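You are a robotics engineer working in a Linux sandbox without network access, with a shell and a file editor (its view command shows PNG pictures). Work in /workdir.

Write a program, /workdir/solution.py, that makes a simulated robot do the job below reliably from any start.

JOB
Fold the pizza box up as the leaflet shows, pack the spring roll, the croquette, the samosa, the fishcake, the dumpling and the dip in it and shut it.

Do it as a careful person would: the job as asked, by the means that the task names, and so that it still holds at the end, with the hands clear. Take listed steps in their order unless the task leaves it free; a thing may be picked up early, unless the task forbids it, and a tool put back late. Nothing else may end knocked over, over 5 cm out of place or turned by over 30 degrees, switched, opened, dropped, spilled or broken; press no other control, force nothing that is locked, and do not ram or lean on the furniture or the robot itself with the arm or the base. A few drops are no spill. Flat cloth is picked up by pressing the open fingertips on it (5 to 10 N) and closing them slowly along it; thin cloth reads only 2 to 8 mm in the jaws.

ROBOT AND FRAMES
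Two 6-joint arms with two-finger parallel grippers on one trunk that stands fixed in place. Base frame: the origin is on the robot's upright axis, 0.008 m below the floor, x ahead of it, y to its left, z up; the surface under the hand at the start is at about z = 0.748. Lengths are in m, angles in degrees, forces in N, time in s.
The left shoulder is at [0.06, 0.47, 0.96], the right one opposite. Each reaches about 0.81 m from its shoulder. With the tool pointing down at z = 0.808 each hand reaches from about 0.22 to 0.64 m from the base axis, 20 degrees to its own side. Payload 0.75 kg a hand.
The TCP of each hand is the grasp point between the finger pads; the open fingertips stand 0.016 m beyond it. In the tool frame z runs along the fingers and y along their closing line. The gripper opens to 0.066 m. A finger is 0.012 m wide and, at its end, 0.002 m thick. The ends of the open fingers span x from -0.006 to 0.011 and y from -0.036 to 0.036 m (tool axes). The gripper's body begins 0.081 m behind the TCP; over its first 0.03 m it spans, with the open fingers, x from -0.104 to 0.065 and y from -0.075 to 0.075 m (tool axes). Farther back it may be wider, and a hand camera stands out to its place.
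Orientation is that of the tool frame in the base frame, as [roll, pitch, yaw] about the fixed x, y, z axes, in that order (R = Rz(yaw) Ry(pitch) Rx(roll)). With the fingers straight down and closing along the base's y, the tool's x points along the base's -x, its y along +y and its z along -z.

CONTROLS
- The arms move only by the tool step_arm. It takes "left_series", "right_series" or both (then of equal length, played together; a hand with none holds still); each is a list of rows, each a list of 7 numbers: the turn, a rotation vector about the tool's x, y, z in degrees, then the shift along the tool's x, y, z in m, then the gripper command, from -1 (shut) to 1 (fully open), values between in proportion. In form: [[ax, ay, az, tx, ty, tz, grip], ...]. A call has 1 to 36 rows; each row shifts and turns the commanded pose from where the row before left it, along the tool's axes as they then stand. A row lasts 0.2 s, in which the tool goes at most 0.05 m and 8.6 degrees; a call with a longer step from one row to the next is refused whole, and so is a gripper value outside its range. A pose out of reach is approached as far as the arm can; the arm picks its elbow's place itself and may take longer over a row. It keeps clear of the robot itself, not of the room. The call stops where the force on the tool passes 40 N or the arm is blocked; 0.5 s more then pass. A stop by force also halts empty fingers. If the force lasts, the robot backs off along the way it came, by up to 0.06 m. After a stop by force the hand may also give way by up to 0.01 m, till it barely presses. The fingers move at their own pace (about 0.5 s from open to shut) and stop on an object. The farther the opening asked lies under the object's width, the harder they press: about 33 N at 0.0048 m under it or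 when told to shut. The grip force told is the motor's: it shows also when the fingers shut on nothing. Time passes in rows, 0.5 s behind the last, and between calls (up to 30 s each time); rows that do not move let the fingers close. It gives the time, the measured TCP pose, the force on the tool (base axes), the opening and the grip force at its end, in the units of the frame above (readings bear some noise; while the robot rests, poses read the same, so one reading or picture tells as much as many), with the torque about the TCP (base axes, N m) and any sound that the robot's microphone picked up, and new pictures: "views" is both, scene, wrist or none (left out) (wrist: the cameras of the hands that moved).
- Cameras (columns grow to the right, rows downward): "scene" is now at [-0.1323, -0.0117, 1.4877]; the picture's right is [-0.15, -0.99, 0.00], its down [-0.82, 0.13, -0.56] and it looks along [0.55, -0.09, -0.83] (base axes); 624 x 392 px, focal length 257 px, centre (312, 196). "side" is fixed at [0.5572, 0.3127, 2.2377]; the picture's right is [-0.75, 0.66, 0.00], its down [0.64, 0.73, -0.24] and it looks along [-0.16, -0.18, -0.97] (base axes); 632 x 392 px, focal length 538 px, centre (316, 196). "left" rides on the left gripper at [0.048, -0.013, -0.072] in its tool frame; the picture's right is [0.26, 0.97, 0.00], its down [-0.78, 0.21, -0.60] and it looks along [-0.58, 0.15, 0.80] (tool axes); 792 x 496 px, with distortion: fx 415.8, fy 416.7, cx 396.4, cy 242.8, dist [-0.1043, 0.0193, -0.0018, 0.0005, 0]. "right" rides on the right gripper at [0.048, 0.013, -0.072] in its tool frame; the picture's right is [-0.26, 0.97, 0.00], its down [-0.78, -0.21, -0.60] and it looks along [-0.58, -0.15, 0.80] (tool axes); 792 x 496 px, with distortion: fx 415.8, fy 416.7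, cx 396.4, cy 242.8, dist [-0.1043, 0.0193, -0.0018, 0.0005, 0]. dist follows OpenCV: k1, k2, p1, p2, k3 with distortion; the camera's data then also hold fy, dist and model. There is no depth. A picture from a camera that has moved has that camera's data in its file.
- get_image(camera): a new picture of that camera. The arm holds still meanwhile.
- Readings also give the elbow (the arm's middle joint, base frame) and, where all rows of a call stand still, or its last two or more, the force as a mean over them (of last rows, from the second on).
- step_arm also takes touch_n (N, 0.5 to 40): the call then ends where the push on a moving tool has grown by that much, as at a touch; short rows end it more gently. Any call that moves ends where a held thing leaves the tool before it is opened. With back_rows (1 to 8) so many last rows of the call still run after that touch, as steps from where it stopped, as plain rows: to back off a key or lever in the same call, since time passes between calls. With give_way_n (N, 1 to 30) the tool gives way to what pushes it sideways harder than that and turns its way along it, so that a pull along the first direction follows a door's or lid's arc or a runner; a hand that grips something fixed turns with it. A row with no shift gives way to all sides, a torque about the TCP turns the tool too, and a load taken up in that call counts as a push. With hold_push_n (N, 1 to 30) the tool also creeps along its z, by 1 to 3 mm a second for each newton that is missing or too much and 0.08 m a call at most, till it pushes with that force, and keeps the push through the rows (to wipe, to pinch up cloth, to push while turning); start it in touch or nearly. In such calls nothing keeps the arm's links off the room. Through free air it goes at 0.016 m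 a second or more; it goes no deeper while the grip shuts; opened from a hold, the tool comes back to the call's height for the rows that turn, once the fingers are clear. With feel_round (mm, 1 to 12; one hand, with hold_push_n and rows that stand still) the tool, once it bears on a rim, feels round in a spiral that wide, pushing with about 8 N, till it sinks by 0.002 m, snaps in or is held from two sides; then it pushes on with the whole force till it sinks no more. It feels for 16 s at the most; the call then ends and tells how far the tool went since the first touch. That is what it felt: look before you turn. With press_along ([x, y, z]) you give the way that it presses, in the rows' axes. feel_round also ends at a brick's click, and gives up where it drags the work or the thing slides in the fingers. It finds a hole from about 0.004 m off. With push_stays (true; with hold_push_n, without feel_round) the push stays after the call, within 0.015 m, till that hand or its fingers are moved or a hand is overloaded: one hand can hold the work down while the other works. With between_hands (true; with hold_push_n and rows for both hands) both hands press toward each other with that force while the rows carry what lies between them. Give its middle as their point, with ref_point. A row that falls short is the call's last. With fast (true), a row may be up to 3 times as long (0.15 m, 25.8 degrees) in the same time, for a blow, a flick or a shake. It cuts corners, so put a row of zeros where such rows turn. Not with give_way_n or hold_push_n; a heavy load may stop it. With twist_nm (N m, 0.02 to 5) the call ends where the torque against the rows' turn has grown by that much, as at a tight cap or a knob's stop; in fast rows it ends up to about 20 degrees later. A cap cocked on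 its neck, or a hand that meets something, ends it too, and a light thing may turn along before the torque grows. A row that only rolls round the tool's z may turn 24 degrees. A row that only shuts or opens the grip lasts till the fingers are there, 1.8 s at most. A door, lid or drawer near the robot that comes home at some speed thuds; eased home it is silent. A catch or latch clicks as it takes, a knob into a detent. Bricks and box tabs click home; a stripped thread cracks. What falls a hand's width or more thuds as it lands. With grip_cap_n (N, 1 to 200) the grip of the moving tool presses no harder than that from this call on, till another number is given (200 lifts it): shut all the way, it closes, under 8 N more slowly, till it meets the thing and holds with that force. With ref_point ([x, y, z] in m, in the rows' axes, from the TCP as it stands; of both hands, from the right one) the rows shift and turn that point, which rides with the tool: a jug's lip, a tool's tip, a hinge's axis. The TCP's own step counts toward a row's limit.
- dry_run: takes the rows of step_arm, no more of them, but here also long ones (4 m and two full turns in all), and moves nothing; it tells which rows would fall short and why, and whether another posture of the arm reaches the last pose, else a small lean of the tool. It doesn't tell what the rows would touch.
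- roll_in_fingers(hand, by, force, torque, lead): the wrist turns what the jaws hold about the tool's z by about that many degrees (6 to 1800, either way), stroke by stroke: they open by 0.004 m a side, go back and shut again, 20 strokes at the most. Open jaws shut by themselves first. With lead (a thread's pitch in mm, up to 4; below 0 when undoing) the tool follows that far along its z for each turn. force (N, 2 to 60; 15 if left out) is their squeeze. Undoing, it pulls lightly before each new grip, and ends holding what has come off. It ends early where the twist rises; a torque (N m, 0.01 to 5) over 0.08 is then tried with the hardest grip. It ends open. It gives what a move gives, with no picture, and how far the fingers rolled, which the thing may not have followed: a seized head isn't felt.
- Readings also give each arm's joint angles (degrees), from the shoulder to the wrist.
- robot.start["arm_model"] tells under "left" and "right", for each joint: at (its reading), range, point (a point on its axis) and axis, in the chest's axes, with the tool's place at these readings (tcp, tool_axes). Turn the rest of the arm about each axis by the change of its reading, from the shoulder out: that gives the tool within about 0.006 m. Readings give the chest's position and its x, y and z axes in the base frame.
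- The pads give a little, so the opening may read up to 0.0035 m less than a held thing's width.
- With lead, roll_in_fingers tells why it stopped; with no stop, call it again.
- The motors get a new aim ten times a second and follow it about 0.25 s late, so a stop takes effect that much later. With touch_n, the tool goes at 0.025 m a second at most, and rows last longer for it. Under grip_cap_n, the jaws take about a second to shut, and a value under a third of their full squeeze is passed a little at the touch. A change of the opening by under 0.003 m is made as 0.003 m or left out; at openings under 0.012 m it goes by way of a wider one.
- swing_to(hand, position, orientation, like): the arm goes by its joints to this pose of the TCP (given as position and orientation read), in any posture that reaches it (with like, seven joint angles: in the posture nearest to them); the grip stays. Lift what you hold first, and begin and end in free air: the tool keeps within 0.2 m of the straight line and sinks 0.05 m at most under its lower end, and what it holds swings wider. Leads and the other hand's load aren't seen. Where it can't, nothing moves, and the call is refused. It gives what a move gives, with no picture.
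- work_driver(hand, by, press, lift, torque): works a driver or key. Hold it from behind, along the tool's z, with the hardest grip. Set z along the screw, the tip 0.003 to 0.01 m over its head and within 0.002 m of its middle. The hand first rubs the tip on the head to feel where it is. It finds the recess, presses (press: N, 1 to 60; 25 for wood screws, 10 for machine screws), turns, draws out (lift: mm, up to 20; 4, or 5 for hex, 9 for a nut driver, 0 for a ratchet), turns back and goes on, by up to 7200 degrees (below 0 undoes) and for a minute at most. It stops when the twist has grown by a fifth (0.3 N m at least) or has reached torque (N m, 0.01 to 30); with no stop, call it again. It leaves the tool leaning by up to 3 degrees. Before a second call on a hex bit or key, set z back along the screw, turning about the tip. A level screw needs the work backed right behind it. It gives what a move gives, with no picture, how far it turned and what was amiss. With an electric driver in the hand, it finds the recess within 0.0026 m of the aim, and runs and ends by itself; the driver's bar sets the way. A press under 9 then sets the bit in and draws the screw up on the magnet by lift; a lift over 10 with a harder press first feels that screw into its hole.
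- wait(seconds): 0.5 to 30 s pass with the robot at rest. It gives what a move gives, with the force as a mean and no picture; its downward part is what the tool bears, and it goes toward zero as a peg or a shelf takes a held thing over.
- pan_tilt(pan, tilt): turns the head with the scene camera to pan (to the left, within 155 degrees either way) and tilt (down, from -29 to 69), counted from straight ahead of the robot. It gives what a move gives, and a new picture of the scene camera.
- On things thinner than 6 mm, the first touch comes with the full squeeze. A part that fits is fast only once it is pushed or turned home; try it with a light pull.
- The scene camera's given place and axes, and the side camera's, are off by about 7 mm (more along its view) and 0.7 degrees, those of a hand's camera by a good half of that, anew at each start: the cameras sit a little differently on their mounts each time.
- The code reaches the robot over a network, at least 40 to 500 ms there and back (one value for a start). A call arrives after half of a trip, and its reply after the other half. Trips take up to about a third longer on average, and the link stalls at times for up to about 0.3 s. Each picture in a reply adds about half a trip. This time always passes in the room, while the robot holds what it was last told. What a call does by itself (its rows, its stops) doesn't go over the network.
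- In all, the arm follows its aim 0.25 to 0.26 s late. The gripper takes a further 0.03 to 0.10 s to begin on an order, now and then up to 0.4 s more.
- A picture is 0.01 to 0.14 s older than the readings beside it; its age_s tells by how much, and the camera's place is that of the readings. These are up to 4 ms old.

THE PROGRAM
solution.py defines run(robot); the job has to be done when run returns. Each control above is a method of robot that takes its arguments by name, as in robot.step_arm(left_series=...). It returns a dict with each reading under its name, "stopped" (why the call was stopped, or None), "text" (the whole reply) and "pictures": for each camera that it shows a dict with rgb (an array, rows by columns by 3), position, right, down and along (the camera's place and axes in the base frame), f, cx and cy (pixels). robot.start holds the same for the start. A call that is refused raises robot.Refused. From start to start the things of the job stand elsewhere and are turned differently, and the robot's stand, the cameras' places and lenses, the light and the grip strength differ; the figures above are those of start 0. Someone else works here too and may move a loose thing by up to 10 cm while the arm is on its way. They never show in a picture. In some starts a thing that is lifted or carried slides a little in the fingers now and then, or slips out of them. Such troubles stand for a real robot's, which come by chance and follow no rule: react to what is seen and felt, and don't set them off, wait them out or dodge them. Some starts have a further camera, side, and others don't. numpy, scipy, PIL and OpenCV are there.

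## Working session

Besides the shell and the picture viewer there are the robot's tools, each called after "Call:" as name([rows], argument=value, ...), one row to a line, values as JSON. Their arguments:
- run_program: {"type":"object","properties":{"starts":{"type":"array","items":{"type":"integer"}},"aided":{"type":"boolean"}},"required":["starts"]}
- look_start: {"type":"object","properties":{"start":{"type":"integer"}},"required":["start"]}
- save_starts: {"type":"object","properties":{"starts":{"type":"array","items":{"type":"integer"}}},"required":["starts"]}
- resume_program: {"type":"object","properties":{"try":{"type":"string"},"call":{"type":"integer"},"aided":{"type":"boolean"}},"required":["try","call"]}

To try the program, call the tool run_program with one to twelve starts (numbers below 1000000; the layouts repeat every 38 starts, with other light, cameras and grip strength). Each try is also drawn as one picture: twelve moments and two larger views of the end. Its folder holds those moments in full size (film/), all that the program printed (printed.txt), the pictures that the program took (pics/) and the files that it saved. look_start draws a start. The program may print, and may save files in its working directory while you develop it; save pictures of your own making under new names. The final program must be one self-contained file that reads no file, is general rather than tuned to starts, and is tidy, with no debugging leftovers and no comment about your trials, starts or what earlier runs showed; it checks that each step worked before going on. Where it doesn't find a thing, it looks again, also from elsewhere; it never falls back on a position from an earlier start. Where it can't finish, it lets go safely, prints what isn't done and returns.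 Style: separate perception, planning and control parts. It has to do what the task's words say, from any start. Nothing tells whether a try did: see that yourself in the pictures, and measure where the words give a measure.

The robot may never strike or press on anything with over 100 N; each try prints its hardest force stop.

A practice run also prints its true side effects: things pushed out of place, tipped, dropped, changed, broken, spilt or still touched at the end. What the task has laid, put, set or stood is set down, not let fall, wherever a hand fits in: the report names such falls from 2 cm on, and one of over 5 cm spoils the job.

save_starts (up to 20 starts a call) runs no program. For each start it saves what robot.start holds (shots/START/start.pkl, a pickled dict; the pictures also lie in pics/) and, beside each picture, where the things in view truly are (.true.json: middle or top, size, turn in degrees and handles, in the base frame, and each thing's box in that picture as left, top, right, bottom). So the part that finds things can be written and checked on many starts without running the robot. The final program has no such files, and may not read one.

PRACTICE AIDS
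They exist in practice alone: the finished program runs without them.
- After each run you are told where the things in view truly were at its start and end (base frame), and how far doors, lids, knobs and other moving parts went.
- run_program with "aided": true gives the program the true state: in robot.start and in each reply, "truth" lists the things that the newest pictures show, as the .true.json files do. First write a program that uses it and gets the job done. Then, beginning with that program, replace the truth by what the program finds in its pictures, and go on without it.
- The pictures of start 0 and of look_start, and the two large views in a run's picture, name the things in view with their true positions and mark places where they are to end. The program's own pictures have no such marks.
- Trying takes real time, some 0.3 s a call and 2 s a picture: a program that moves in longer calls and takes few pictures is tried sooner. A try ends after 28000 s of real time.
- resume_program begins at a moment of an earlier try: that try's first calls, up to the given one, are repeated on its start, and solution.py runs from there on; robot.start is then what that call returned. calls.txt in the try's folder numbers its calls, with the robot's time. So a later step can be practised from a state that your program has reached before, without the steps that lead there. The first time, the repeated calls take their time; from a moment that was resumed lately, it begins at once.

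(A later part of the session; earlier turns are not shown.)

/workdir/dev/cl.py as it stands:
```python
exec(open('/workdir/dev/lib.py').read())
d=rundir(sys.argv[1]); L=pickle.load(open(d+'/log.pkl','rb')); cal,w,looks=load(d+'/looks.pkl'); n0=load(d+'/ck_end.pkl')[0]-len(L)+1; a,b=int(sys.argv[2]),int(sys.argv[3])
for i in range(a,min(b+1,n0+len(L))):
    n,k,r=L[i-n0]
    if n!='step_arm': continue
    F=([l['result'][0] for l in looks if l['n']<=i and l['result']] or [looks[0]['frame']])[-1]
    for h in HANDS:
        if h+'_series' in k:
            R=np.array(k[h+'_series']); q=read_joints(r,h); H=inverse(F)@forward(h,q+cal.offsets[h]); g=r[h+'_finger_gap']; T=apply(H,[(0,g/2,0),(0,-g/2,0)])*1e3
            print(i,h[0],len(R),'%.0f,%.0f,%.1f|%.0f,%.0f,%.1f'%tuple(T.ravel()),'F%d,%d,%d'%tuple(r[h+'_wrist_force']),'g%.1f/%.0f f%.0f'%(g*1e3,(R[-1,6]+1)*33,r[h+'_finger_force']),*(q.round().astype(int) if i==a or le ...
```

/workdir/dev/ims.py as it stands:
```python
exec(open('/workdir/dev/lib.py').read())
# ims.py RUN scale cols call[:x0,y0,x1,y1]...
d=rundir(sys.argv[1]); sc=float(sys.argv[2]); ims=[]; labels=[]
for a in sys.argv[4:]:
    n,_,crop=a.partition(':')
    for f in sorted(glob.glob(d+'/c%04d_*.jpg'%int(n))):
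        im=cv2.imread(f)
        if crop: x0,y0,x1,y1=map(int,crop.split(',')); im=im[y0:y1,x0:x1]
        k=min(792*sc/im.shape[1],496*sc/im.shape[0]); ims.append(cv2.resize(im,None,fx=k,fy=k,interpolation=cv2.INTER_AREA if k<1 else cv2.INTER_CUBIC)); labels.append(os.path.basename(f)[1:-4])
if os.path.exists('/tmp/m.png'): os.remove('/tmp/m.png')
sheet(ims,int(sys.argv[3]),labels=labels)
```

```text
truly, at the end (base frame, m): pizza box middle [0.368, 0.134, 0.734], turned 7.0 degrees; spring roll middle [0.313, 0.166, 0.748], turned 98.0 degrees; pizza box inside top [0.368, 0.136, 0.736], turned 7.0 degrees; croquette middle [0.421, 0.16, 0.749], turned 96.0 degrees; samosa middle [0.368, 0.193, 0.746], turned 9.0 degrees; fishcake middle [0.367, 0.132, 0.745], turned 80.0 degrees; dumpling middle [0.413, 0.101, 0.749], turned 42.0 degrees; dip middle [0.336, 0.084, 0.751], turned 95.0 degrees; pizza box back wall middle [0.356, 0.241, 0.76], turned to 88.1 degrees (shut 90.0, open 0.0); pizza box left back ear middle [0.284, 0.226, 0.76], turned to 93.1 degrees (shut 90.0, open 0.0); pizza box right back ear middle [0.429, 0.244, 0.76], turned to 93.1 degrees (shut 90.0, open 0.0); pizza box lid middle [0.368, 0.141, 0.784], turned to 92.6 degrees (shut 90.0, open 0.0); pizza box left lid wing middle [0.273, 0.126, 0.764], turned to 93.3 degrees (shut 90.0, open 0.0); pizza box left side middle [0.268, 0.122, 0.76], turned to 90.4 degrees (shut 90.0, open 0.0); pizza box right lid wing middle [0.464, 0.149, 0.764], turned to 92.1 degrees (shut 90.0, open 0.0); pizza box right side middle [0.469, 0.146, 0.76], turned to 89.5 degrees (shut 90.0, open 0.0)
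truly, parts that move: pizza box front wall turns from 90 (shut) to 0 (open) degrees: -0 at the start, -3.9 to 91.2 on the way, 89.4 at the end; pizza box left side turns from 90 (shut) to 0 (open) degrees: 0 at the start, -0.1 to 138.4 on the way, 90.4 at the end; pizza box wall top turns from 90 (shut) to 0 (open) degrees: -0 at the start, -0.1 to 98.4 on the way, 89.9 at the end; pizza box left front ear turns from 90 (shut) to 0 (open) degrees: -0 at the start, -6.2 to 158.4 on the way, 89.6 at the end; pizza box inner wall turns from 90 (shut) to 0 (open) degrees: 0 at the start, 0 to 109 on the way, 89.3 at the end; pizza box right side turns from 90 (shut) to 0 (open) degrees: 0 at the start, 0 to 141.1 on the way, 89.5 at the end; pizza box right front ear turns from 90 (shut) to 0 (open) degrees: -0 at the start, -12.3 to 153.7 on the way, 89.6 at the end; pizza box back wall turns from 90 (shut) to 0 (open) degrees: -0 at the start, -0.7 to 90.6 on the way, 88.1 at the end

start 59: the program ran to its end; ended at 2378 s after 1337 calls; force stops 2, the hardest at 42 N; side effects: none; picture: runs/086_start59/film.png
truly, at the start (base frame, m): pizza box middle [0.372, 0.108, 0.736], turned -10.0 degrees; spring roll middle [0.627, -0.19, 0.757], turned 120.0 degrees; pizza box inside top [0.372, 0.109, 0.738], turned -10.0 degrees; croquette middle [0.548, -0.184, 0.758], turned 111.0 degrees; samosa middle [0.574, -0.267, 0.755], turned 126.0 degrees; fishcake middle [0.475, -0.215, 0.754], turned 116.0 degrees; dumpling middle [0.499, -0.298, 0.758], turned 108.0 degrees; dip middle [0.419, -0.293, 0.76], turned 131.0 degrees; pizza box front wall middle [0.348, -0.022, 0.736], turned to -0.0 degrees (shut 90.0, open 0.0); pizza box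 wall top middle [0.343, -0.051, 0.736], turned to -0.0 degrees (shut 90.0, open 0.0); pizza box left side middle [0.247, 0.131, 0.736], turned to 0.0 degrees (shut 90.0, open 0.0); pizza box inner wall middle [0.338, -0.079, 0.736], turned to 0.0 degrees (shut 90.0, open 0.0); pizza box left front ear middle [0.223, 0.0, 0.736], turned to -0.0 degrees (shut 90.0, open 0.0); pizza box right side middle [0.497, 0.085, 0.736], turned to 0.0 degrees (shut 90.0, open 0.0); pizza box right front ear middle [0.473, -0.046, 0.736], turned to -0.0 degrees (shut 90.0, open 0.0); pizza box back wall middle [0.396, 0.238, 0.736], turned to -0.0 degrees (shut 90.0, open 0.0)
truly, at the end (base frame, m): pizza box middle [0.348, -0.288, 0.766], turned 83.0 degrees; spring roll middle [0.627, -0.19, 0.757], turned 120.0 degrees; pizza box inside top [0.346, -0.287, 0.768], turned 83.0 degrees; croquette middle [0.548, -0.184, 0.758], turned 111.0 degrees; samosa middle [0.574, -0.267, 0.755], turned 126.0 degrees; fishcake middle [0.475, -0.215, 0.754], turned 116.0 degrees; dumpling middle [0.499, -0.298, 0.758], turned 108.0 degrees; pizza box left side middle [0.33, -0.392, 0.787], turned to 81.9 degrees (shut 90.0, open 0.0); pizza box left front ear middle [0.435, -0.377, 0.815], turned to 85.2 degrees (shut 90.0, open 0.0); pizza box inner wall middle [0.448, -0.303, 0.851], turned to 47.7 degrees (shut 90.0, open 0.0); pizza box left back ear middle [0.234, -0.351, 0.77], turned to 92.4 degrees (shut 90.0, open 0.0); pizza box wall top middle [0.473, -0.306, 0.838], turned to 46.2 degrees (shut 90.0, open 0.0); pizza box front wall middle [0.463, -0.303, 0.812], turned to 51.4 degrees (shut 90.0, open 0.0); pizza box right front ear middle [0.455, -0.227, 0.82], turned to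 83.0 degrees (shut 90.0, open 0.0); pizza box back wall middle [0.22, -0.271, 0.737], turned to -2.4 degrees (shut 90.0, open 0.0); pizza box right side middle [0.355, -0.184, 0.796], turned to 83.8 degrees (shut 90.0, open 0.0)
truly, parts that move: pizza box front wall turns from 90 (shut) to 0 (open) degrees: -0 at the start, -0.4 to 91.6 on the way, 51.4 at the end; pizza box wall top turns from 90 (shut) to 0 (open) degrees: -0 at the start, -0.1 to 84.9 on the way, 46.2 at the end; pizza box left side turns from 90 (shut) to 0 (open) degrees: 0 at the start, 0 to 137.3 on the way, 81.9 at the end; pizza box inner wall turns from 90 (shut) to 0 (open) degrees: 0 at the start, 0 to 113.9 on the way, 47.7 at the end; pizza box left front ear turns from 90 (shut) to 0 (open) degrees: -0 at the start, -3.8 to 158.9 on the way, 85.2 at the end; pizza box right side turns from 90 (shut) to 0 (open) degrees: 0 at the start, -0.1 to 140.4 on the way, 83.8 at the end; pizza box right front ear turns from 90 (shut) to 0 (open) degrees: -0 at the start, -9.4 to 156.4 on the way, 83 at the end; pizza box back wall turns from 90 (shut) to 0 (open) degrees: -0 at the start, -2.4 to 1.7 on the way, -2.4 at the end
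Trying to fold the sides up: the left arm was stopped in row 3 (left hand): the force on the tool passed its limit at 40 N (the readings are from after the stop); the commanded pose is now the measured one
Trying to roll the front wall over: the inner wall does not come up to the front wall
Trying to roll the front wall over: a pose is out of the right arm's reach
Trying to roll the front wall over: the left arm was stopped in row 3 (left hand): the force on the tool passed its limit at 42 N (the readings are from after the stop); the commanded pose is now the measured one
Trying to roll the front wall over: the box was not seen clearly
Trying to roll the front wall over: the box was not seen clearly
Trying to roll the front wall over: the box was not seen clearly

start 42: the program ran to its end; ended at 3517 s after 2101 calls; force stops 1, the hardest at 40 N; side effects: none; picture: runs/086_start42/film.png
truly, at the start (base frame, m): pizza box middle [0.387, 0.142, 0.735], turned 11.0 degrees; spring roll middle [0.417, -0.245, 0.755], turned -114.0 degrees; pizza box inside top [0.387, 0.144, 0.737], turned 11.0 degrees; croquette middle [0.458, -0.312, 0.756], turned -123.0 degrees; samosa middle [0.511, -0.243, 0.754], turned -108.0 degrees; fishcake middle [0.527, -0.353, 0.753], turned -118.0 degrees; dumpling middle [0.58, -0.285, 0.757], turned -126.0 degrees; dip middle [0.623, -0.353, 0.759], turned -103.0 degrees; chopping board middle [0.521, -0.3, 0.739], turned -118.0 degrees; pizza box left front ear middle [0.287, -0.012, 0.735], turned to -0.0 degrees (shut 90.0, open 0.0); pizza box left side middle [0.262, 0.118, 0.735], turned to 0.0 degrees (shut 90.0, open 0.0); pizza box front wall middle [0.412, 0.012, 0.735], turned to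 -0.0 degrees (shut 90.0, open 0.0); pizza box wall top middle [0.417, -0.016, 0.735], turned to -0.0 degrees (shut 90.0, open 0.0); pizza box inner wall middle [0.422, -0.044, 0.735], turned to 0.0 degrees (shut 90.0, open 0.0); pizza box left back ear middle [0.238, 0.248, 0.735], turned to 0.0 degrees (shut 90.0, open 0.0); pizza box right front ear middle [0.536, 0.035, 0.735], turned to -0.0 degrees (shut 90.0, open 0.0)
truly, at the end (base frame, m): pizza box middle [0.427, 0.166, 0.735], turned 16.0 degrees; spring roll middle [0.417, -0.245, 0.755], turned -114.0 degrees; pizza box inside top [0.426, 0.167, 0.737], turned 16.0 degrees; croquette middle [0.458, -0.312, 0.756], turned -123.0 degrees; samosa middle [0.511, -0.243, 0.754], turned -108.0 degrees; fishcake middle [0.527, -0.353, 0.753], turned -118.0 degrees; dumpling middle [0.58, -0.285, 0.757], turned -126.0 degrees; dip middle [0.623, -0.353, 0.759], turned -103.0 degrees; pizza box lid middle [0.354, 0.415, 0.735], turned to 0.0 degrees (shut 90.0, open 0.0); pizza box left lid wing middle [0.241, 0.385, 0.735], turned to 0.2 degrees (shut 90.0, open 0.0); pizza box lid flap middle [0.32, 0.532, 0.735], turned to 0.3 degrees (shut 90.0, open 0.0); pizza box left back ear middle [0.325, 0.243, 0.764], turned to 91.8 degrees (shut 90.0, open 0.0); pizza box back wall middle [0.39, 0.293, 0.735], turned to -0.0 degrees (shut 90.0, open 0.0); pizza box right lid wing middle [0.466, 0.451, 0.735], turned to 0.2 degrees (shut 90.0, open 0.0); pizza box right back ear middle [0.472, 0.285, 0.764], turned to 92.1 degrees (shut 90.0, open 0.0); chopping board middle [0.521, -0.3, 0.739], turned -118.0 degrees
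truly, parts that move: pizza box left front ear turns from 90 (shut) to 0 (open) degrees: -0 at the start, -3.3 to 158.2 on the way, 94.7 at the end; pizza box left side turns from 90 (shut) to 0 (open) degrees: 0 at the start, -0.1 to 137 on the way, 81.9 at the end; pizza box front wall turns from 90 (shut) to 0 (open) degrees: -0 at the start, -1.7 to 91.5 on the way, 22 at the end; pizza box wall top turns from 90 (shut) to 0 (open) degrees: -0 at the start, -0.1 to 84.3 on the way, 33.2 at the end; pizza box inner wall turns from 90 (shut) to 0 (open) degrees: 0 at the start, 0 to 119.2 on the way, 70.7 at the end; pizza box left back ear turns from 90 (shut) to 0 (open) degrees: 0 at the start, -3.8 to 159.4 on the way, 91.8 at the end; pizza box right front ear turns from 90 (shut) to 0 (open) degrees: -0 at the start, -8.7 to 163.8 on the way, 97.6 at the end; pizza box back wall turns from 90 (shut) to 0 (open) degrees: -0 at the start, -1.2 to 1.8 on the way, -0 at the end
Trying to roll the front wall over: the inner wall does not come up to the front wall
Trying to roll the front wall over: the left arm was stopped in row 3 (left hand): the force on the tool passed its limit at 40 N (the readings are from after the stop) (hand on the other arm); the commanded pose is now the measured one
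Trying to roll the front wall over: the tabs of the front wall do not click in
Trying to roll the front wall over: the tabs of the front wall do not click in
Trying to roll the front wall over: the tabs of the front wall do not click in
Trying to roll the front wall over: a pose is out of the left arm's reach

start 52: the program ran to its end; ended at 3970 s after 2440 calls; force stops 3, the hardest at 44 N; side effects: none; picture: runs/086_start52/film.png
truly, at the start (base frame, m): pizza box middle [0.355, 0.228, 0.739], turned 7.0 degrees; spring roll middle [0.263, -0.109, 0.759], turned -90.0 degrees; pizza box inside top [0.354, 0.23, 0.74], turned 7.0 degrees; croquette middle [0.328, -0.154, 0.76], turned -99.0 degrees; samosa middle [0.349, -0.069, 0.757], turned -84.0 degrees; fishcake middle [0.407, -0.164, 0.756], turned -94.0 degrees; dumpling middle [0.429, -0.081, 0.76], turned -102.0 degrees; dip middle [0.495, -0.126, 0.763], turned -79.0 degrees; pizza box front wall middle [0.37, 0.096, 0.739], turned to -0.0 degrees (shut 90.0, open 0.0); chopping board middle [0.381, -0.117, 0.742], turned -94.0 degrees; pizza box wall top middle [0.373, 0.068, 0.739], turned to -0.0 degrees (shut 90.0, open 0.0); pizza box left front ear middle [0.244, 0.082, 0.739], turned to -0.0 degrees (shut 90.0, open 0.0); pizza box inner wall middle [0.376, 0.04, 0.739], turned to 0.0 degrees (shut 90.0, open 0.0); pizza box left side middle [0.228, 0.213, 0.739], turned to 0.0 degrees (shut 90.0, open 0.0); pizza box right front ear middle [0.496, 0.111, 0.739], turned to -0.0 degrees (shut 90.0, open 0.0); pizza box right side middle [0.481, 0.242, 0.739], turned to 0.0 degrees (shut 90.0, open 0.0)
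truly, at the end (base frame, m): pizza box middle [0.334, 0.172, 0.739], turned 0.0 degrees; spring roll middle [0.283, 0.199, 0.752], turned -96.0 degrees; pizza box inside top [0.334, 0.174, 0.74], turned 0.0 degrees; croquette middle [0.391, 0.187, 0.753], turned -89.0 degrees; samosa middle [0.338, 0.232, 0.75], turned -60.0 degrees; fishcake middle [0.334, 0.159, 0.749], turned -92.0 degrees; dumpling middle [0.375, 0.117, 0.753], turned -133.0 degrees; dip middle [0.297, 0.109, 0.756], turned -80.0 degrees; pizza box lid flap middle [0.334, 0.215, 0.976], turned to 50.5 degrees (shut 90.0, open 0.0); pizza box lid middle [0.333, 0.271, 0.875], turned to 56.5 degrees (shut 90.0, open 0.0); pizza box left lid wing middle [0.238, 0.251, 0.871], turned to 93.7 degrees (shut 90.0, open 0.0); pizza box right lid wing middle [0.43, 0.252, 0.871], turned to 92.0 degrees (shut 90.0, open 0.0); pizza box back wall middle [0.333, 0.293, 0.76], turned to 54.7 degrees (shut 90.0, open 0.0); pizza box left back ear middle [0.26, 0.275, 0.764], turned to 89.6 degrees (shut 90.0, open 0.0); pizza box right back ear middle [0.407, 0.276, 0.765], turned to 88.5 degrees (shut 90.0, open 0.0); pizza box left side middle [0.232, 0.171, 0.764], turned to 89.9 degrees (shut 90.0, open 0.0)
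truly, parts that move: pizza box front wall turns from 90 (shut) to 0 (open) degrees: -0 at the start, -5 to 91.2 on the way, 89.5 at the end; pizza box wall top turns from 90 (shut) to 0 (open) degrees: -0 at the start, -0.1 to 94.5 on the way, 85.8 at the end; pizza box left front ear turns from 90 (shut) to 0 (open) degrees: -0 at the start, -4.8 to 158.9 on the way, 89.6 at the end; pizza box inner wall turns from 90 (shut) to 0 (open) degrees: 0 at the start, 0 to 109 on the way, 93.4 at the end; pizza box left side turns from 90 (shut) to 0 (open) degrees: 0 at the start, -0.1 to 137.7 on the way, 89.9 at the end; pizza box right front ear turns from 90 (shut) to 0 (open) degrees: -0 at the start, -9.4 to 157.3 on the way, 89.6 at the end; pizza box right side turns from 90 (shut) to 0 (open) degrees: 0 at the start, -0.1 to 140.4 on the way, 89.1 at the end; pizza box back wall turns from 90 (shut) to 0 (open) degrees: -0 at the start, -1.1 to 90.6 on the way, 54.7 at the end
Trying to roll the front wall over: the left arm was stopped in row 2 (left hand): the force on the tool passed its limit at 40 N (the readings are from after the stop); the commanded pose is now the measured one
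Trying to roll the front wall over: the left arm was stopped in row 2 (left hand): the force on the tool passed its limit at 44 N (the readings are from after the stop); the commanded pose is now the measured one
Trying to roll the front wall over: the left arm was stopped in row 2 (left hand): the force on the tool passed its limit at 40 N (the readings are from after the stop); the commanded pose is now the measured one
Trying to shut the box: the box was not seen clearly
Trying to shut the box: the lid was not seen clearly
Trying to shut the box: the lid was not seen clearly
Trying to shut the box: the lid was not seen clearly
Trying to shut the box: the lid does not stay shut
Trying to shut the box: the lid does not stay shut

start 65: the program ran to its end; ended at 3161 s after 2285 calls; force stops 4, the hardest at 40 N; side effects: none; picture: runs/086_start65/film.png
truly, at the start (base frame, m): pizza box middle [0.288, 0.146, 0.742], turned 20.0 degrees; spring roll middle [0.538, -0.299, 0.762], turned 39.0 degrees; pizza box inside top [0.287, 0.148, 0.743], turned 20.0 degrees; croquette middle [0.532, -0.22, 0.763], turned 30.0 degrees; samosa middle [0.453, -0.257, 0.761], turned 45.0 degrees; fishcake middle [0.49, -0.152, 0.759], turned 35.0 degrees; dumpling middle [0.412, -0.188, 0.763], turned 27.0 degrees; dip middle [0.405, -0.108, 0.766], turned 50.0 degrees; pizza box front wall middle [0.334, 0.023, 0.742], turned to -0.0 degrees (shut 90.0, open 0.0); pizza box wall top middle [0.344, -0.004, 0.742], turned to -0.0 degrees (shut 90.0, open 0.0); pizza box right side middle [0.407, 0.191, 0.742], turned to 0.0 degrees (shut 90.0, open 0.0); pizza box right front ear middle [0.453, 0.067, 0.742], turned to -0.0 degrees (shut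 90.0, open 0.0); pizza box inner wall middle [0.354, -0.031, 0.742], turned to 0.0 degrees (shut 90.0, open 0.0); chopping board middle [0.47, -0.202, 0.745], turned 35.0 degrees; pizza box left side middle [0.169, 0.102, 0.742], turned to 0.0 degrees (shut 90.0, open 0.0); pizza box left front ear middle [0.215, -0.022, 0.742], turned to 0.0 degrees (shut 90.0, open 0.0)
truly, at the end (base frame, m): pizza box middle [0.368, 0.25, 0.742], turned 0.0 degrees; spring roll middle [0.538, -0.299, 0.762], turned 39.0 degrees; pizza box inside top [0.368, 0.251, 0.743], turned 0.0 degrees; croquette middle [0.532, -0.221, 0.763], turned 30.0 degrees; samosa middle [0.453, -0.257, 0.761], turned 45.0 degrees; fishcake middle [0.491, -0.152, 0.759], turned 35.0 degrees; dumpling middle [0.412, -0.188, 0.763], turned 27.0 degrees; dip middle [0.405, -0.108, 0.766], turned 50.0 degrees; pizza box left back ear middle [0.29, 0.351, 0.771], turned to 92.3 degrees (shut 90.0, open 0.0); pizza box back wall middle [0.367, 0.382, 0.742], turned to -0.0 degrees (shut 90.0, open 0.0); pizza box left lid wing middle [0.249, 0.512, 0.742], turned to 0.1 degrees (shut 90.0, open 0.0); pizza box lid middle [0.366, 0.509, 0.742], turned to 0.0 degrees (shut 90.0, open 0.0); pizza box right back ear middle [0.444, 0.353, 0.771], turned to 91.4 degrees (shut 90.0, open 0.0); pizza box left side middle [0.263, 0.249, 0.767], turned to 82.4 degrees (shut 90.0, open 0.0); pizza box right lid wing middle [0.483, 0.513, 0.742], turned to 0.1 degrees (shut 90.0, open 0.0); pizza box lid flap middle [0.365, 0.631, 0.742], turned to 0.3 degrees (shut 90.0, open 0.0)
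truly, parts that move: pizza box front wall turns from 90 (shut) to 0 (open) degrees: -0 at the start, -3.3 to 91.3 on the way, 12.5 at the end; pizza box wall top turns from 90 (shut) to 0 (open) degrees: -0 at the start, -0.1 to 85 on the way, 30.4 at the end; pizza box right side turns from 90 (shut) to 0 (open) degrees: 0 at the start, 0 to 140.2 on the way, 81.3 at the end; pizza box right front ear turns from 90 (shut) to 0 (open) degrees: -0 at the start, -8.8 to 155.7 on the way, 90.1 at the end; pizza box inner wall turns from 90 (shut) to 0 (open) degrees: 0 at the start, -0.1 to 118.8 on the way, 60.1 at the end; pizza box left side turns from 90 (shut) to 0 (open) degrees: 0 at the start, -0.1 to 138.2 on the way, 82.4 at the end; pizza box left front ear turns from 90 (shut) to 0 (open) degrees: 0 at the start, -5.7 to 157.4 on the way, 94.2 at the end; pizza box back wall turns from 90 (shut) to 0 (open) degrees: -0 at the start, -1 to 1.6 on the way, -0 at the end
Trying to fold the sides up: the left arm was stopped in row 6 (left hand): the force on the tool passed its limit at 40 N (the readings are from after the stop); the commanded pose is now the measured one
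Trying to fold the sides up: the left arm was stopped in row 6 (left hand): the force on the tool passed its limit at 40 N (the readings are from after the stop); the commanded pose is now the measured one
Trying to fold the sides up: the left arm was stopped in row 3 (left hand): the force on the tool passed its limit at 40 N (the readings are from after the stop); the commanded pose is now the measured one
Trying to roll the front wall over: the inner wall does not come up to the front wall
Trying to roll the front wall over: the right arm was stopped in row 19 (right hand): the force on the tool passed its limit at 40 N (the readings are from after the stop); the commanded pose is now the measured one
Trying to roll the front wall over: the tabs of the front wall do not click in
Trying to roll the front wall over: the tabs of the front wall do not click in
Trying to roll the front wall over: the tabs of the front wall do not click in
Trying to roll the front wall over: the tabs of the front wall do not click in
```

```bash
cd /workdir; cp -r src old/src_086; cat > fr.sh <<'E'
#!/bin/bash
# fr.sh RUN_START [n] : the front step
d=/workdir/runs/${1%_*}_start${1#*_}; echo "== $1"
awk '/CK 2 /{f=1} /CK 3 /{exit} f||!s; ' s=$(grep -c "CK 2 " $d/out.txt) $d/out.txt | grep -E "${G:-snap|HEARD|EXC|look|blocked|ready}" | sed -E "s/ !?(nbe|fbe|bw)-?[0-9]+//g; s/ (ns|fs|nfe|ffe)(8[89]|9[0-2])\b//g; s/snap [0-9]+ ([0-9]+) 7[0-9]+/\1/; s/ t0//; s/\[\(.*\)\] Setback//; s/ box [0-9]+ [0-9]+ y[-0-9.]+//" | sed -n "${2:-1,30}p" | cut -c1-110
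E
chmod +x fr.sh; ./fr.sh 086_48 8,28; ./fr.sh 086_59 7,26; ./fr.sh 086_44 8,20; ./fr.sh 086_63 8,22
```

```text
== 086_48
[630] 308 y1 fw26 wt41 iw15 nfe93 F-3,-12,1 g0.0
[633] 308 y1 fw91 wt63 iw16 nfe107 ffe99 F-3,-11,7 g52.2
[639] look 42 err 8 -3 0 0.7 !ns=82/89 !nfe=93/107 !ffe=93/99
[643] look 43 err 8 -3 0 0.8 !ns=82/89 !nfe=93/106 !ffe=93/99
[649] 311 y1 fw90 wt78 iw16 nfe100 ffe98 F0,1,10 g44.4
[651] 312 y1 fw83 wt86 iw17 F-6,3,25 g41.4
[653] 310 y1 t8 fw84 wt86 iw28 F-11,4,32 g36.0
[655] 303 y0 t25 fw86 wt78 iw60 F-9,0,27 g31.5
[657] snap 366 295 821 y-1 t49 fw89 wt82 iw85 F-2,-3,19 g29.1
[659] snap 366 292 825 y-1 t52 fw89 wt74 iw96 F-6,-1,19 g27.0
[662] snap 366 304 823 y0 t51 fw90 wt61 iw118 F3,-3,11 g17.1
[664] snap 365 306 820 y1 t48 fw90 wt61 iw119 F0,0,14 g15.6
[666] snap 364 304 821 y1 t49 fw90 wt61 iw119 F2,-2,12 g15.6
[668] snap 364 303 822 y2 t50 fw90 wt60 iw119 F2,-2,12 g15.6
[670] snap 364 303 822 y2 t50 fw90 wt60 iw119 F2,-2,12 g15.3
[672] snap 364 302 822 y2 t50 fw90 wt60 iw119 F1,-2,14 g15.3
[672] EXC ('the inner wall does not come up to the front wall')
[686] look 44 err 4 0 0 -0.3 fw=50 wt=83 iw=30/69
[691] look 45 err 4 -3 0 -0.4 !wt=83/46 !iw=30/69
[703] blocked settle 3 3
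[709] look 46 err 0 -3 0 0.2 !wt=83/46 !iw=30/69 ns=85/84 fs=86/84
== 086_59
[615] 225 y1 fw41 wt27 iw8 nfe93 ffe93 F-4,-9,2 g0.0
[618] 225 y1 fw91 wt62 iw18 nfe111 ffe100 F-4,-10,9 g51.5
[624] look 42 err -3 0 -1 0.5 !nfe=93/107 !ffe=92/100
[632] 228 y0 fw90 wt77 iw17 nfe100 fs87 ffe98 F-4,3,13 g43.8
[634] 228 y0 fw83 wt85 iw18 F-5,3,23 g41.3
[636] 228 y-1 t9 fw84 wt84 iw30 F-11,7,28 g36.3
[638] 217 y-2 t31 fw87 wt76 iw66 F-4,0,17 g32.3
[640] snap 414 210 812 y-1 t46 fw89 wt83 iw83 F0,-3,15 g30.7
[642] snap 413 208 814 y-1 t47 fw89 wt77 iw92 F0,-5,15 g28.5
[645] snap 411 224 804 y2 t40 fw90 wt69 iw111 F0,-3,13 g15.8
[647] snap 411 224 803 y2 t39 fw90 wt69 iw111 F0,-2,12 g15.7
[649] snap 411 225 801 y2 t38 fw90 wt68 iw112 F0,-2,13 g15.2
[651] snap 412 223 803 y2 t39 fw90 wt68 iw112 F0,-2,13 g15.4
[653] snap 412 225 800 y2 t37 fw90 wt67 iw113 F-1,-1,14 g14.6
[655] snap 412 225 800 y2 t37 fw90 wt66 iw114 F1,-1,13 g14.2
[655] EXC ('the inner wall does not come up to the front wall')
[669] look 43 err -7 3 -1 -0.2 fw=52 wt=49 iw=62
[674] look 44 err -9 3 -1 -0.1
[685] look 45 err -7 4 -1 0.1
[685] ready r[-0.068,0] l[ns,-0.04,0,1] l[0.068,0] l[0,90]
== 086_44
[578] 264 y-9 fw91 wt63 iw17 nfe111 ffe100 F-5,-13,8 g51.8
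[584] look 37 err 7 0 -2 -0.3 !ns=81/89 !nfe=94/106 !ffe=92/101
[592] 263 y-9 fw91 wt78 iw16 nfe100 ffe101 F0,0,11 g44.5
[594] 263 y-9 fw82 wt88 iw17 F-7,4,22 g41.9
[596] 263 y-10 t1 fw82 wt88 iw18 F-11,7,30 g36.8
[597] EXC ('the left arm was stopped in row 3 (left hand): the force on the tool passed its limit at 40 N (the
[611] look 38 err 6 0 -2 0.0 fw=56 wt=11 iw=45/8
[616] look 39 err 6 1 -2 0.0 !wt=11/49 !iw=45/8
[627] look 40 err 9 1 -2 -0.5 !wt=11/49 !iw=45/8 !ns=81/90
[627] ready r[-0.068,0] l[ns,-0.04,0,1] l[0.068,0] l[0,90]
[635] 276 y-11 t4 fw52 wt49 iw8 ns87 F3,-2,-2 g1.9
[638] 276 y-11 t4 fw52 wt49 iw8 ns87 F0,2,2 g0.0
[642] 276 y-10 fw52 wt49 iw8 F0,1,2 g0.0
== 086_63
[657] 221 y0 fw91 wt64 iw20 nfe112 ffe101 F-4,-13,10 g52.0
[663] look 45 err 6 2 -2 1.5 !ns=84/90 !nfe=94/106 !ffe=92/101
[669] 223 y0 fw91 wt76 iw21 nfe99 ffe101 F0,0,9 g44.0
[671] 224 y0 fw91 wt97 iw26 nfe93 ffe93 F0,-1,7 g40.2
[673] 224 y0 fw91 wt98 iw43 F0,1,6 g33.4
[675] 224 y0 fw90 wt98 iw54 F-4,4,5 g29.8
[677] 223 y-2 fw90 wt98 iw59 F-3,3,4 g28.0
[679] 224 y-1 fw89 wt92 iw70 F-5,5,5 g23.8
[682] 224 y0 fw90 wt75 iw105 F6,-5,-3 g8.4
[684] 224 y0 fw90 wt75 iw105 F5,-4,-3 g8.8
[686] 224 y0 fw90 wt79 iw101 F-3,2,11 g8.8
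[687] HEARD click, click
[688] 224 y0 fw90 wt80 iw100 F-2,2,11 g8.8
[692] 225 y0 fw90 wt80 iw99 F0,0,-3 g65.8
[701] 225 y0 fw90 wt90 iw90 F1,0,22 g0.0
```

```bash
cd /workdir; python3 dev/cl.py 086_59 617 637; echo; python3 dev/cl.py 085_34 613 630; echo;  python3 dev/cl.py 086_63 665 673; ./fr.sh 085_34 3,14;  rm -f /tmp/m.png; python3 dev/ims.py 086_59 0.6 3 632 634 636;
```

```text
617 r 19 -57,-68,58.9|-58,-105,23.1 F-4,-10,9 g51.5/52 f0 58 55 65 49 28 23 
619 l 2 -105,43,30.9|-102,43,30.9 F3,0,-8 g2.1/0 f22 
620 l 3 -123,39,34.3|-83,39,34.3 F0,0,-2 g40.2/40 f0 
621 l 4 -125,41,111.9|-85,41,112.0 F0,0,-3 g40.2/40 f0 
625 l 16 65,-59,87.1|66,-114,87.0 F-6,4,0 g55.0/55 f0 
626 l 1 72,-60,83.5|72,-115,83.5 F-7,5,0 g55.0/55 f0 
627 l 1 71,-60,87.3|71,-115,87.2 F7,-5,-1 g55.0/55 f0 
628 l 1 67,-60,86.7|66,-115,86.5 F7,-5,-2 g55.0/55 f0 
629 l 1 66,-60,85.3|66,-115,85.2 F0,0,0 g55.0/55 f0 
630 l 5 65,-59,53.0|65,-114,52.7 F0,0,6 g55.5/55 f1 
631 l 3 66,-64,50.2|66,-108,50.0 F-4,3,13 g43.8/43 f2 
633 l 3 66,-73,48.8|66,-114,49.2 F-5,3,23 g41.3/40 f3 
635 l 3 67,-84,47.3|66,-120,48.0 F-11,7,28 g36.3/35 f3 
637 l 3 66,-104,38.5|65,-136,40.0 F-4,0,17 g32.3/31 f3 

613 r 18 -58,-70,57.4|-59,-108,21.0 F-2,-7,8 g52.5/52 f0 60 51 72 50 25 20 
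615 l 2 -105,44,30.3|-103,44,30.2 F1,1,-7 g1.9/0 f29 
616 l 3 -123,41,33.8|-83,41,33.9 F0,1,-3 g40.0/40 f0 
617 l 4 -124,41,111.4|-84,40,111.3 F0,1,-2 g40.0/40 f0 
618 l 16 66,-58,88.1|66,-113,87.9 F-6,5,0 g55.0/55 f0 
619 l 1 71,-62,83.1|70,-117,83.3 F-5,4,0 g55.0/55 f0 
620 l 1 69,-62,86.9|69,-117,87.3 F6,-5,0 g55.0/55 f0 
621 l 1 68,-60,86.5|68,-115,86.7 F6,-5,-1 g55.0/55 f0 
622 l 1 68,-60,86.4|68,-115,86.5 F0,0,1 g55.0/55 f0 
623 l 5 68,-59,52.5|68,-114,52.3 F0,0,5 g55.0/55 f1 
624 l 3 69,-63,46.8|69,-107,46.5 F1,-1,9 g44.2/43 f3 
626 l 3 69,-67,35.8|69,-107,35.6 F-2,2,12 g40.3/40 f0 
628 l 3 66,-72,19.0|66,-106,18.7 F0,-1,0 g34.6/35 f1 stopped in row 3 (left hand): the held t
629 l 1 66,-71,19.2|66,-106,18.9 F1,0,-3 g34.9/35 f2 

665 l 1 69,-61,83.7|68,-116,83.9 F-2,2,1 g54.8/55 f0 -42 37 75 2 67 -42 
666 l 1 67,-59,84.4|67,-114,84.4 F5,-6,-1 g54.8/55 f0 
667 l 5 67,-59,54.0|67,-114,53.9 F0,1,5 g54.8/55 f0 
668 l 3 68,-64,50.6|68,-108,50.6 F0,0,9 g44.0/43 f4 
670 l 3 67,-67,33.3|67,-107,33.1 F0,-1,7 g40.2/40 f1 
672 l 3 66,-74,22.6|67,-107,22.5 F0,1,6 g33.4/35 f3 
== 085_34
[595] ready r[-0.068,0] l[ns,-0.04,0,1] l[0.068,0] l[0,90]
[602] 220 y0 t4 ns87 nfe93 F2,-3,-3 g1.9
[605] 220 y0 t4 ns87 nfe93 F0,0,2 g0.0
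[609] 219 y1 fw8 wt4 iw3 nfe93 F0,1,1 g0.0
[611] 223 y2 fw33 wt36 iw11 nfe93 F-3,-9,2 g0.0
[614] 223 y2 fw91 wt70 iw12 nfe112 ffe104 F-2,-7,8 g52.5
[625] 222 y1 fw91 wt87 iw13 nfe100 ffe104 F1,-1,9 g44.2
[627] 223 y1 fw91 wt91 iw36 nfe94 ffe94 F-2,2,12 g40.3
[630] 224 y1 fw90 wt97 iw44 F1,0,-3 g34.9
[633] 221 y1 fw90 wt97 iw51 F0,2,5 g30.4
[635] 220 y0 fw90 wt97 iw57 F-1,1,3 g28.5
[637] 221 y0 fw89 wt97 iw62 F-5,6,3 g24.3
```

View /tmp/m.png

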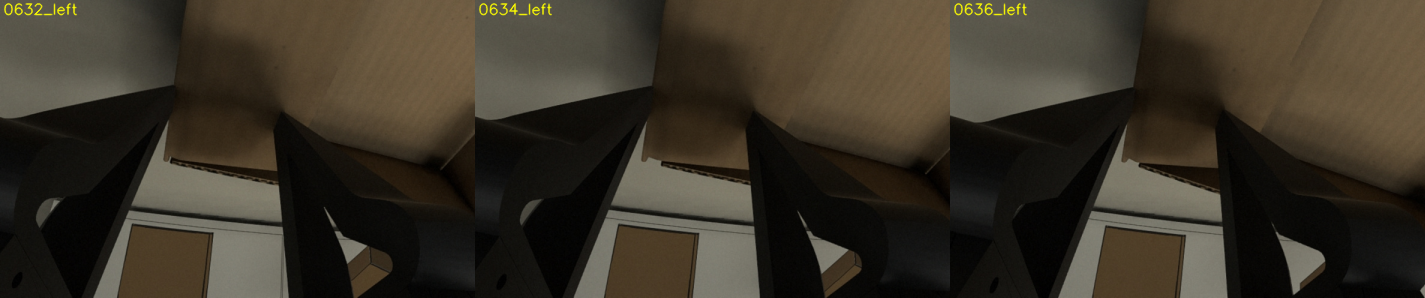

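```bash
cd /workdir; ./fr.sh 086_44 21,82; ./fr.sh 086_59 27,62
```

```text
== 086_44
[644] 275 y-11 fw52 wt49 iw8 F-4,-8,1 g0.0
[647] 278 y-10 fw91 wt65 iw12 nfe111 ffe101 F-6,-18,13 g53.4
[653] look 41 err 9 -2 -2 0.5 !nfe=94/101 !ffe=92/100
[661] 284 y-10 fw91 wt76 iw18 nfe101 ffe101 F0,0,11 g43.7
[663] 284 y-10 fw81 wt86 iw20 F-3,1,23 g41.0
[665] 284 y-10 t2 fw82 wt86 iw22 F-13,10,32 g36.5
[666] EXC ('the left arm was stopped in row 2 (left hand): the force on the tool passed its limit at 40 N (the
[680] look 42 err 7 2 -2 0.3 fw=53 wt=56 iw=0/10
[685] look 43 err 7 1 -2 0.3 !wt=56/49 !iw=0/10
[697] look 44 err 5 2 -2 -0.3 !wt=56/49 !iw=0/10 ns=82/82 fs=84
[702] look 45 err 5 1 -2 -0.3 !wt=56/49 !iw=0/10
[713] look 46 err 7 2 -2 0.1 !wt=56/49 !iw=0/10 !ns=82/89
[713] ready r[-0.068,0] l[ns,-0.04,0,1] l[0.068,0] l[0,90]
[720] 248 y0 t5 fw51 wt49 iw10 ns86 F3,-2,-2 g1.9
[723] 248 y0 t5 fw51 wt49 iw10 ns86 F1,1,2 g0.0
[727] 247 y1 fw51 wt49 iw10 F0,1,1 g0.0
[729] 247 y1 fw51 wt49 iw10 F-4,-7,1 g0.0
[732] 249 y1 fw91 wt70 iw15 nfe99 ffe99 F-6,-17,11 g53.0
[739] look 47 err 9 0 -2 -0.3
[747] 254 y1 fw87 wt79 iw20 ns87 nfe93 fs87 ffe93 F-4,3,13 g44.5
[749] 254 y1 t1 fw84 wt82 iw22 F-8,6,25 g41.8
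[751] 253 y0 t12 fw84 wt77 iw43 F-9,5,29 g35.4
[753] 245 y-1 t30 fw86 wt78 iw62 F-4,0,22 g33.8
[755] snap 393 239 819 y0 t46 fw89 wt83 iw82 F0,-3,19 g30.2
[757] snap 392 238 821 y0 t47 fw89 wt77 iw92 F-1,0,17 g27.5
[760] snap 388 245 820 y2 t46 fw90 wt69 iw111 F0,-2,12 g17.4
[762] snap 387 245 820 y2 t46 fw90 wt69 iw111 F1,-3,11 g17.4
[764] snap 388 245 820 y2 t46 fw90 wt68 iw112 F0,-2,11 g17.4
[766] snap 388 244 819 y2 t46 fw90 wt67 iw113 F1,-2,12 g17.3
[768] snap 388 243 820 y2 t47 fw90 wt67 iw113 F1,-2,12 g17.3
[770] snap 388 244 820 y2 t47 fw90 wt66 iw114 F2,-3,11 g17.1
[770] EXC ('the inner wall does not come up to the front wall')
[784] look 48 err 8 1 -2 0.3 fw=54 wt=36 iw=75
[789] look 49 err 7 1 -2 0.4 !wt=36/48 !iw=75/66 !nfe=94/87
[799] look 50 err 5 0 -2 -0.2 !wt=36/48 !iw=75/66 !ns=82/88 !nfe=94/87
[799] ready r[-0.068,0] l[ns,-0.04,0,1] l[0.068,0] l[0,90]
[805] 255 y1 t5 fw52 wt48 iw66 ns86 nfe87 F3,-3,-4 g1.9
[808] 255 y1 t5 fw52 wt48 iw66 ns86 nfe87 F0,2,1 g0.0
[812] 254 y2 fw52 wt48 iw66 nfe87 F0,0,1 g0.0
[814] 254 y2 fw52 wt48 iw66 nfe87 F-4,-8,2 g0.0
[817] 254 y2 fw86 wt46 iw62 ffe95 F-5,-12,5 g52.0
[823] look 51 err 8 2 -2 -0.1 !fw=90/80 !wt=68/46 !iw=12/65
[831] 259 y2 fw80 wt51 iw60 ns85 fs85 F-2,0,18 g42.6
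[833] 259 y2 fw79 wt54 iw57 ns85 fs85 F-4,5,25 g39.2
[835] 259 y1 t2 fw79 wt56 iw55 ns86 fs86 F-6,7,31 g34.6
[837] 259 y1 t7 fw79 wt56 iw58 ns86 fs86 F-6,6,30 g30.6
[839] 257 y0 t17 fw81 wt46 iw76 ns87 fs87 F-4,3,31 g30.7
[841] 251 y0 t27 fw83 wt55 iw78 F3,-4,27 g24.3
[844] 380 y-52 fw50 wt48 iw66 ns83 nfe87 fs84 F6,-5,-2 g0.0
[846] 380 y-52 fw50 wt48 iw66 ns83 nfe87 fs84 F6,-5,-2 g0.0
[848] 380 y-52 fw50 wt48 iw66 ns83 nfe87 fs84 F-3,1,5 g0.0
[850] 380 y-52 fw50 wt48 iw66 ns83 nfe87 fs84 F-2,1,6 g0.0
[854] 380 y-52 fw50 wt48 iw66 ns83 nfe87 fs84 F5,-4,-1 g65.4
[862] 380 y-52 fw50 wt48 iw66 ns83 nfe87 fs84 F0,1,1 g0.0
[871] 380 y-52 fw50 wt48 iw66 ns83 nfe87 fs84 F0,0,1 g0.0
[881] 380 y-52 fw50 wt48 iw66 ns83 nfe87 fs84 F1,-1,1 g0.0
[890] look 52 err 7 0 -2 0.4 fw=48/50 wt=88/48 iw=90/66 !nfe=94/87
[895] look 53 err 9 0 -2 0.3 !wt=88/48 !iw=90/66 !nfe=94/87
[909] look 54 err 4 4 -2 0.0 !wt=88/48 !iw=90/66 ns=83/83 !nfe=94/87 fs=84
[914] look 55 err 4 3 -2 0.0 !wt=88/48 !iw=90/66 !nfe=94/87
[926] look 56 err 8 2 -2 -0.6 !wt=88/48 !iw=90/66 !ns=83/89 !nfe=94/87
[926] ready r[-0.068,0] l[ns,-0.04,0,1] l[0.068,0] l[0,90]
== 086_59
[694] 232 y1 t5 fw52 wt46 iw68 ns86 F2,-2,-2 g1.9
[697] 232 y1 t5 fw52 wt46 iw68 ns86 F0,2,2 g0.0
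[701] 229 y1 fw52 wt46 iw68 F1,1,2 g0.0
[703] 229 y1 fw52 wt46 iw68 F-3,-7,1 g0.0
[706] 234 y2 fw91 wt42 iw62 nfe111 ffe99 F-2,-16,21 g50.6
[712] look 46 err -4 0 -1 0.7 !wt=68/42 !iw=12/62 !nfe=93/106 !fs=74/84
[720] 241 y2 fw91 wt42 iw68 ns87 nfe106 fs84 ffe97 F-1,0,6 g43.0
[722] 241 y2 fw91 wt45 iw85 nfe96 fs85 ffe93 F0,0,4 g40.2
[724] 243 y3 fw91 wt47 iw97 ns86 fs86 F-2,2,6 g33.6
[726] 243 y3 fw90 wt51 iw101 ns86 fs86 F-8,6,3 g30.9
[728] 243 y3 fw90 wt55 iw104 ns87 fs87 F-5,5,3 g28.2
[730] 243 y3 fw90 wt60 iw106 F-6,6,2 g20.8
[733] 240 y3 t1 fw90 wt70 iw110 F8,-6,-4 g8.3
[735] 240 y3 t1 fw90 wt70 iw110 F7,-5,-3 g9.1
[737] 243 y2 fw90 wt71 iw109 F-4,1,7 g9.3
[739] 243 y2 fw90 wt71 iw109 F-3,2,7 g9.1
[743] 246 y3 fw53 wt45 iw67 ns82 fs84 F2,-1,-3 g65.6
[750] 247 y3 fw55 wt48 iw73 nfe95 ffe97 F1,0,16 g0.0
[762] 246 y3 fw56 wt44 iw77 nfe100 ffe100 F3,-2,27 g0.0
[771] 246 y3 fw52 wt50 iw71 nfe99 ffe97 F3,-1,23 g0.0
[780] look 47 err -9 4 -1 -0.1 fw=50 wt=74 iw=39
[785] look 48 err -9 3 -1 -0.1 !wt=74/46 !iw=39/68
[797] look 49 err -8 5 -1 0.1 !wt=74/46 !iw=39/68
[797] ready r[-0.068,0] l[ns,-0.04,0,1] l[0.068,0] l[0,90]
[805] 247 y2 t5 fw52 wt46 iw68 ns86 nfe95 ffe94 F2,-2,-3 g1.9
[808] 247 y2 t5 fw52 wt46 iw68 ns86 nfe95 ffe94 F0,1,1 g0.0
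[812] 245 y3 fw52 wt46 iw68 nfe95 ffe94 F0,1,1 g0.0
[814] 245 y3 fw52 wt46 iw68 nfe95 ffe94 F-4,-8,1 g0.0
[817] 252 y5 fw91 wt42 iw63 nfe109 ffe99 F-1,-14,18 g50.9
[823] look 50 err -6 1 -1 -0.1 !wt=68/42 !iw=12/63 !nfe=93/108 !fs=74/84 !ffe=92/99
[828] blocked settle 4 5
[831] 256 y5 fw91 wt41 iw65 nfe108 fs84 ffe98 F0,-1,3 g43.0
[833] 256 y5 fw91 wt46 iw83 nfe96 fs85 ffe93 F-1,0,2 g40.2
[835] 257 y5 fw91 wt49 iw96 nfe93 fs86 F0,1,2 g33.3
[837] 257 y5 fw90 wt54 iw101 fs87 F-1,2,1 g30.1
[839] 257 y5 fw90 wt58 iw101 fs87 F-4,4,3 g29.6
```

```bash
cd /workdir; ./fr.sh 086_59 '1,$' | grep -n -B9 -A3 "42 N\|FAIL" | head -24; n=$(grep "42 N" runs/086_start59/out.txt | head -1 | sed -E 's/\[([0-9]+).*/\1/'); python3 dev/cl.py 086_59 $((n-1)) $((n+11))
```

```text
142-[1222] ready r[-0.068,0] l[ns,-0.04,0,1] l[0.068,0] l[0,90]
143-[1229] 223 y0 t4 fw13 wt44 iw46 ns86 nfe84 ffe71 F2,-3,-4 g1.9
144-[1232] 223 y0 t4 fw13 wt44 iw46 ns86 nfe84 ffe71 F0,1,1 g0.0
145-[1236] 223 y1 fw13 wt44 iw46 nfe84 ffe71 F0,1,2 g0.0
146-[1238] 222 y1 fw21 wt44 iw46 nfe84 ffe71 F-4,-7,1 g0.0
147-[1241] 223 y1 fw91 wt61 iw37 nfe98 ffe147 F-7,-15,22 g49.9
148-[1247] look 71 err -11 2 -1 -0.6 !wt=68/61 !iw=12/37 !ns=83/89 !nfe=93/105 !ffe=92/146
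149-[1255] 225 y1 fw91 wt60 iw38 nfe106 ffe144 F2,0,13 g45.8
150-[1257] 225 y1 fw91 wt56 iw43 nfe110 ffe144 F-4,7,28 g45.1
151:[1258] EXC ('the left arm was stopped in row 3 (left hand): the force on the tool passed its limit at 42 N (th
152:[1272] look 72 FAIL the box was not seen clearly err 60 532 -258 -79.6 t68 fw=30/65 wt=90/53 iw=90/53 !nfe=93/
153:[1276] look 73 FAIL the box was not seen clearly err 63 533 -256 -80.6 t68 fw=30/64 wt=90/53 iw=90/54 !nfe=93/
154:[1281] look 74 FAIL the box was not seen clearly err 65 533 -253 -81.6 t67 fw=30/64 wt=90/53 iw=90/54 !nfe=93/
155:[1285] look 75 FAIL the box was not seen clearly err 67 534 -251 -82.6 t67 fw=30/64 wt=90/53 iw=90/54 !nfe=93/
156-[1285] EXC ('the box was not seen clearly')
157:[1296] look 76 FAIL the box was not seen clearly err 72 546 -231 -83.6 t65 fw=54/63 wt=6/53 iw=6/55 !nfe=93/85
158:[1300] look 77 FAIL the box was not seen clearly err 53 514 -31 -82.6 t13 fw=54/51 wt=6 iw=6/48 !fs=69/84 !ffe
159:[1304] look 78 FAIL the box was not seen clearly err 53 514 -31 -82.6 t13 fw=54/51 wt=6/46 iw=6/48 !nfe=93/85 
160:[1308] look 79 FAIL the box was not seen clearly err 53 514 -31 -82.6 t13 fw=54/51 wt=6/46 iw=6/48 !fs=69/84 !
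161-[1308] EXC ('the box was not seen clearly')
162:[1319] look 80 FAIL the box was not seen clearly err 53 514 -31 -82.6 t13 fw=72/51 wt=0/46 iw=24/48 !nfe=93/85
163:[1323] look 81 FAIL the box was not seen clearly err 53 514 -31 -82.6 t13 fw=72/51 wt=0/46 iw=24/48 !nfe=93/85
164:[1328] look 82 FAIL the box was not seen clearly err 53 514 -31 -82.6 t13 fw=72/51 wt=0/46 iw=24/48 !nfe=93/85
165:[1332] look 83 FAIL the box was not seen clearly err 53 514 -31 -82.6 t13 fw=72/51 wt=0/46 iw=24/48 !nfe=93/85
1258 l 3 71,-62,48.8|71,-108,48.5 F3,-3,4 g45.1/35 f1 stopped in row 3 (left hand): the force 
1259 l 3 71,-53,49.1|71,-118,48.8 F-3,4,0 g65.4/65 f0 
1260 l 2 71,-52,82.4|72,-118,82.4 F2,0,-3 g65.4/65 f0 
1261 l 3 70,-55,122.1|70,-120,122.1 F1,0,-3 g65.4/65 f0 
1262 r 3 -62,-41,103.6|-61,-84,55.9 F-1,-1,4 g64.5/66 f0 
1263 r 2 -54,-69,124.2|-55,-113,75.9 F5,7,-2 g65.8/66 f0 
1264 r 2 -56,-97,150.5|-55,-142,102.0 F4,7,-3 g65.8/66 f0 
1267 l 20 -78,219,302.7|-136,188,303.3 F3,-1,1 g65.4/66 f0 
1268 r 22 -151,-645,310.5|-87,-657,310.5 F4,0,1 g65.8/66 f0 
```

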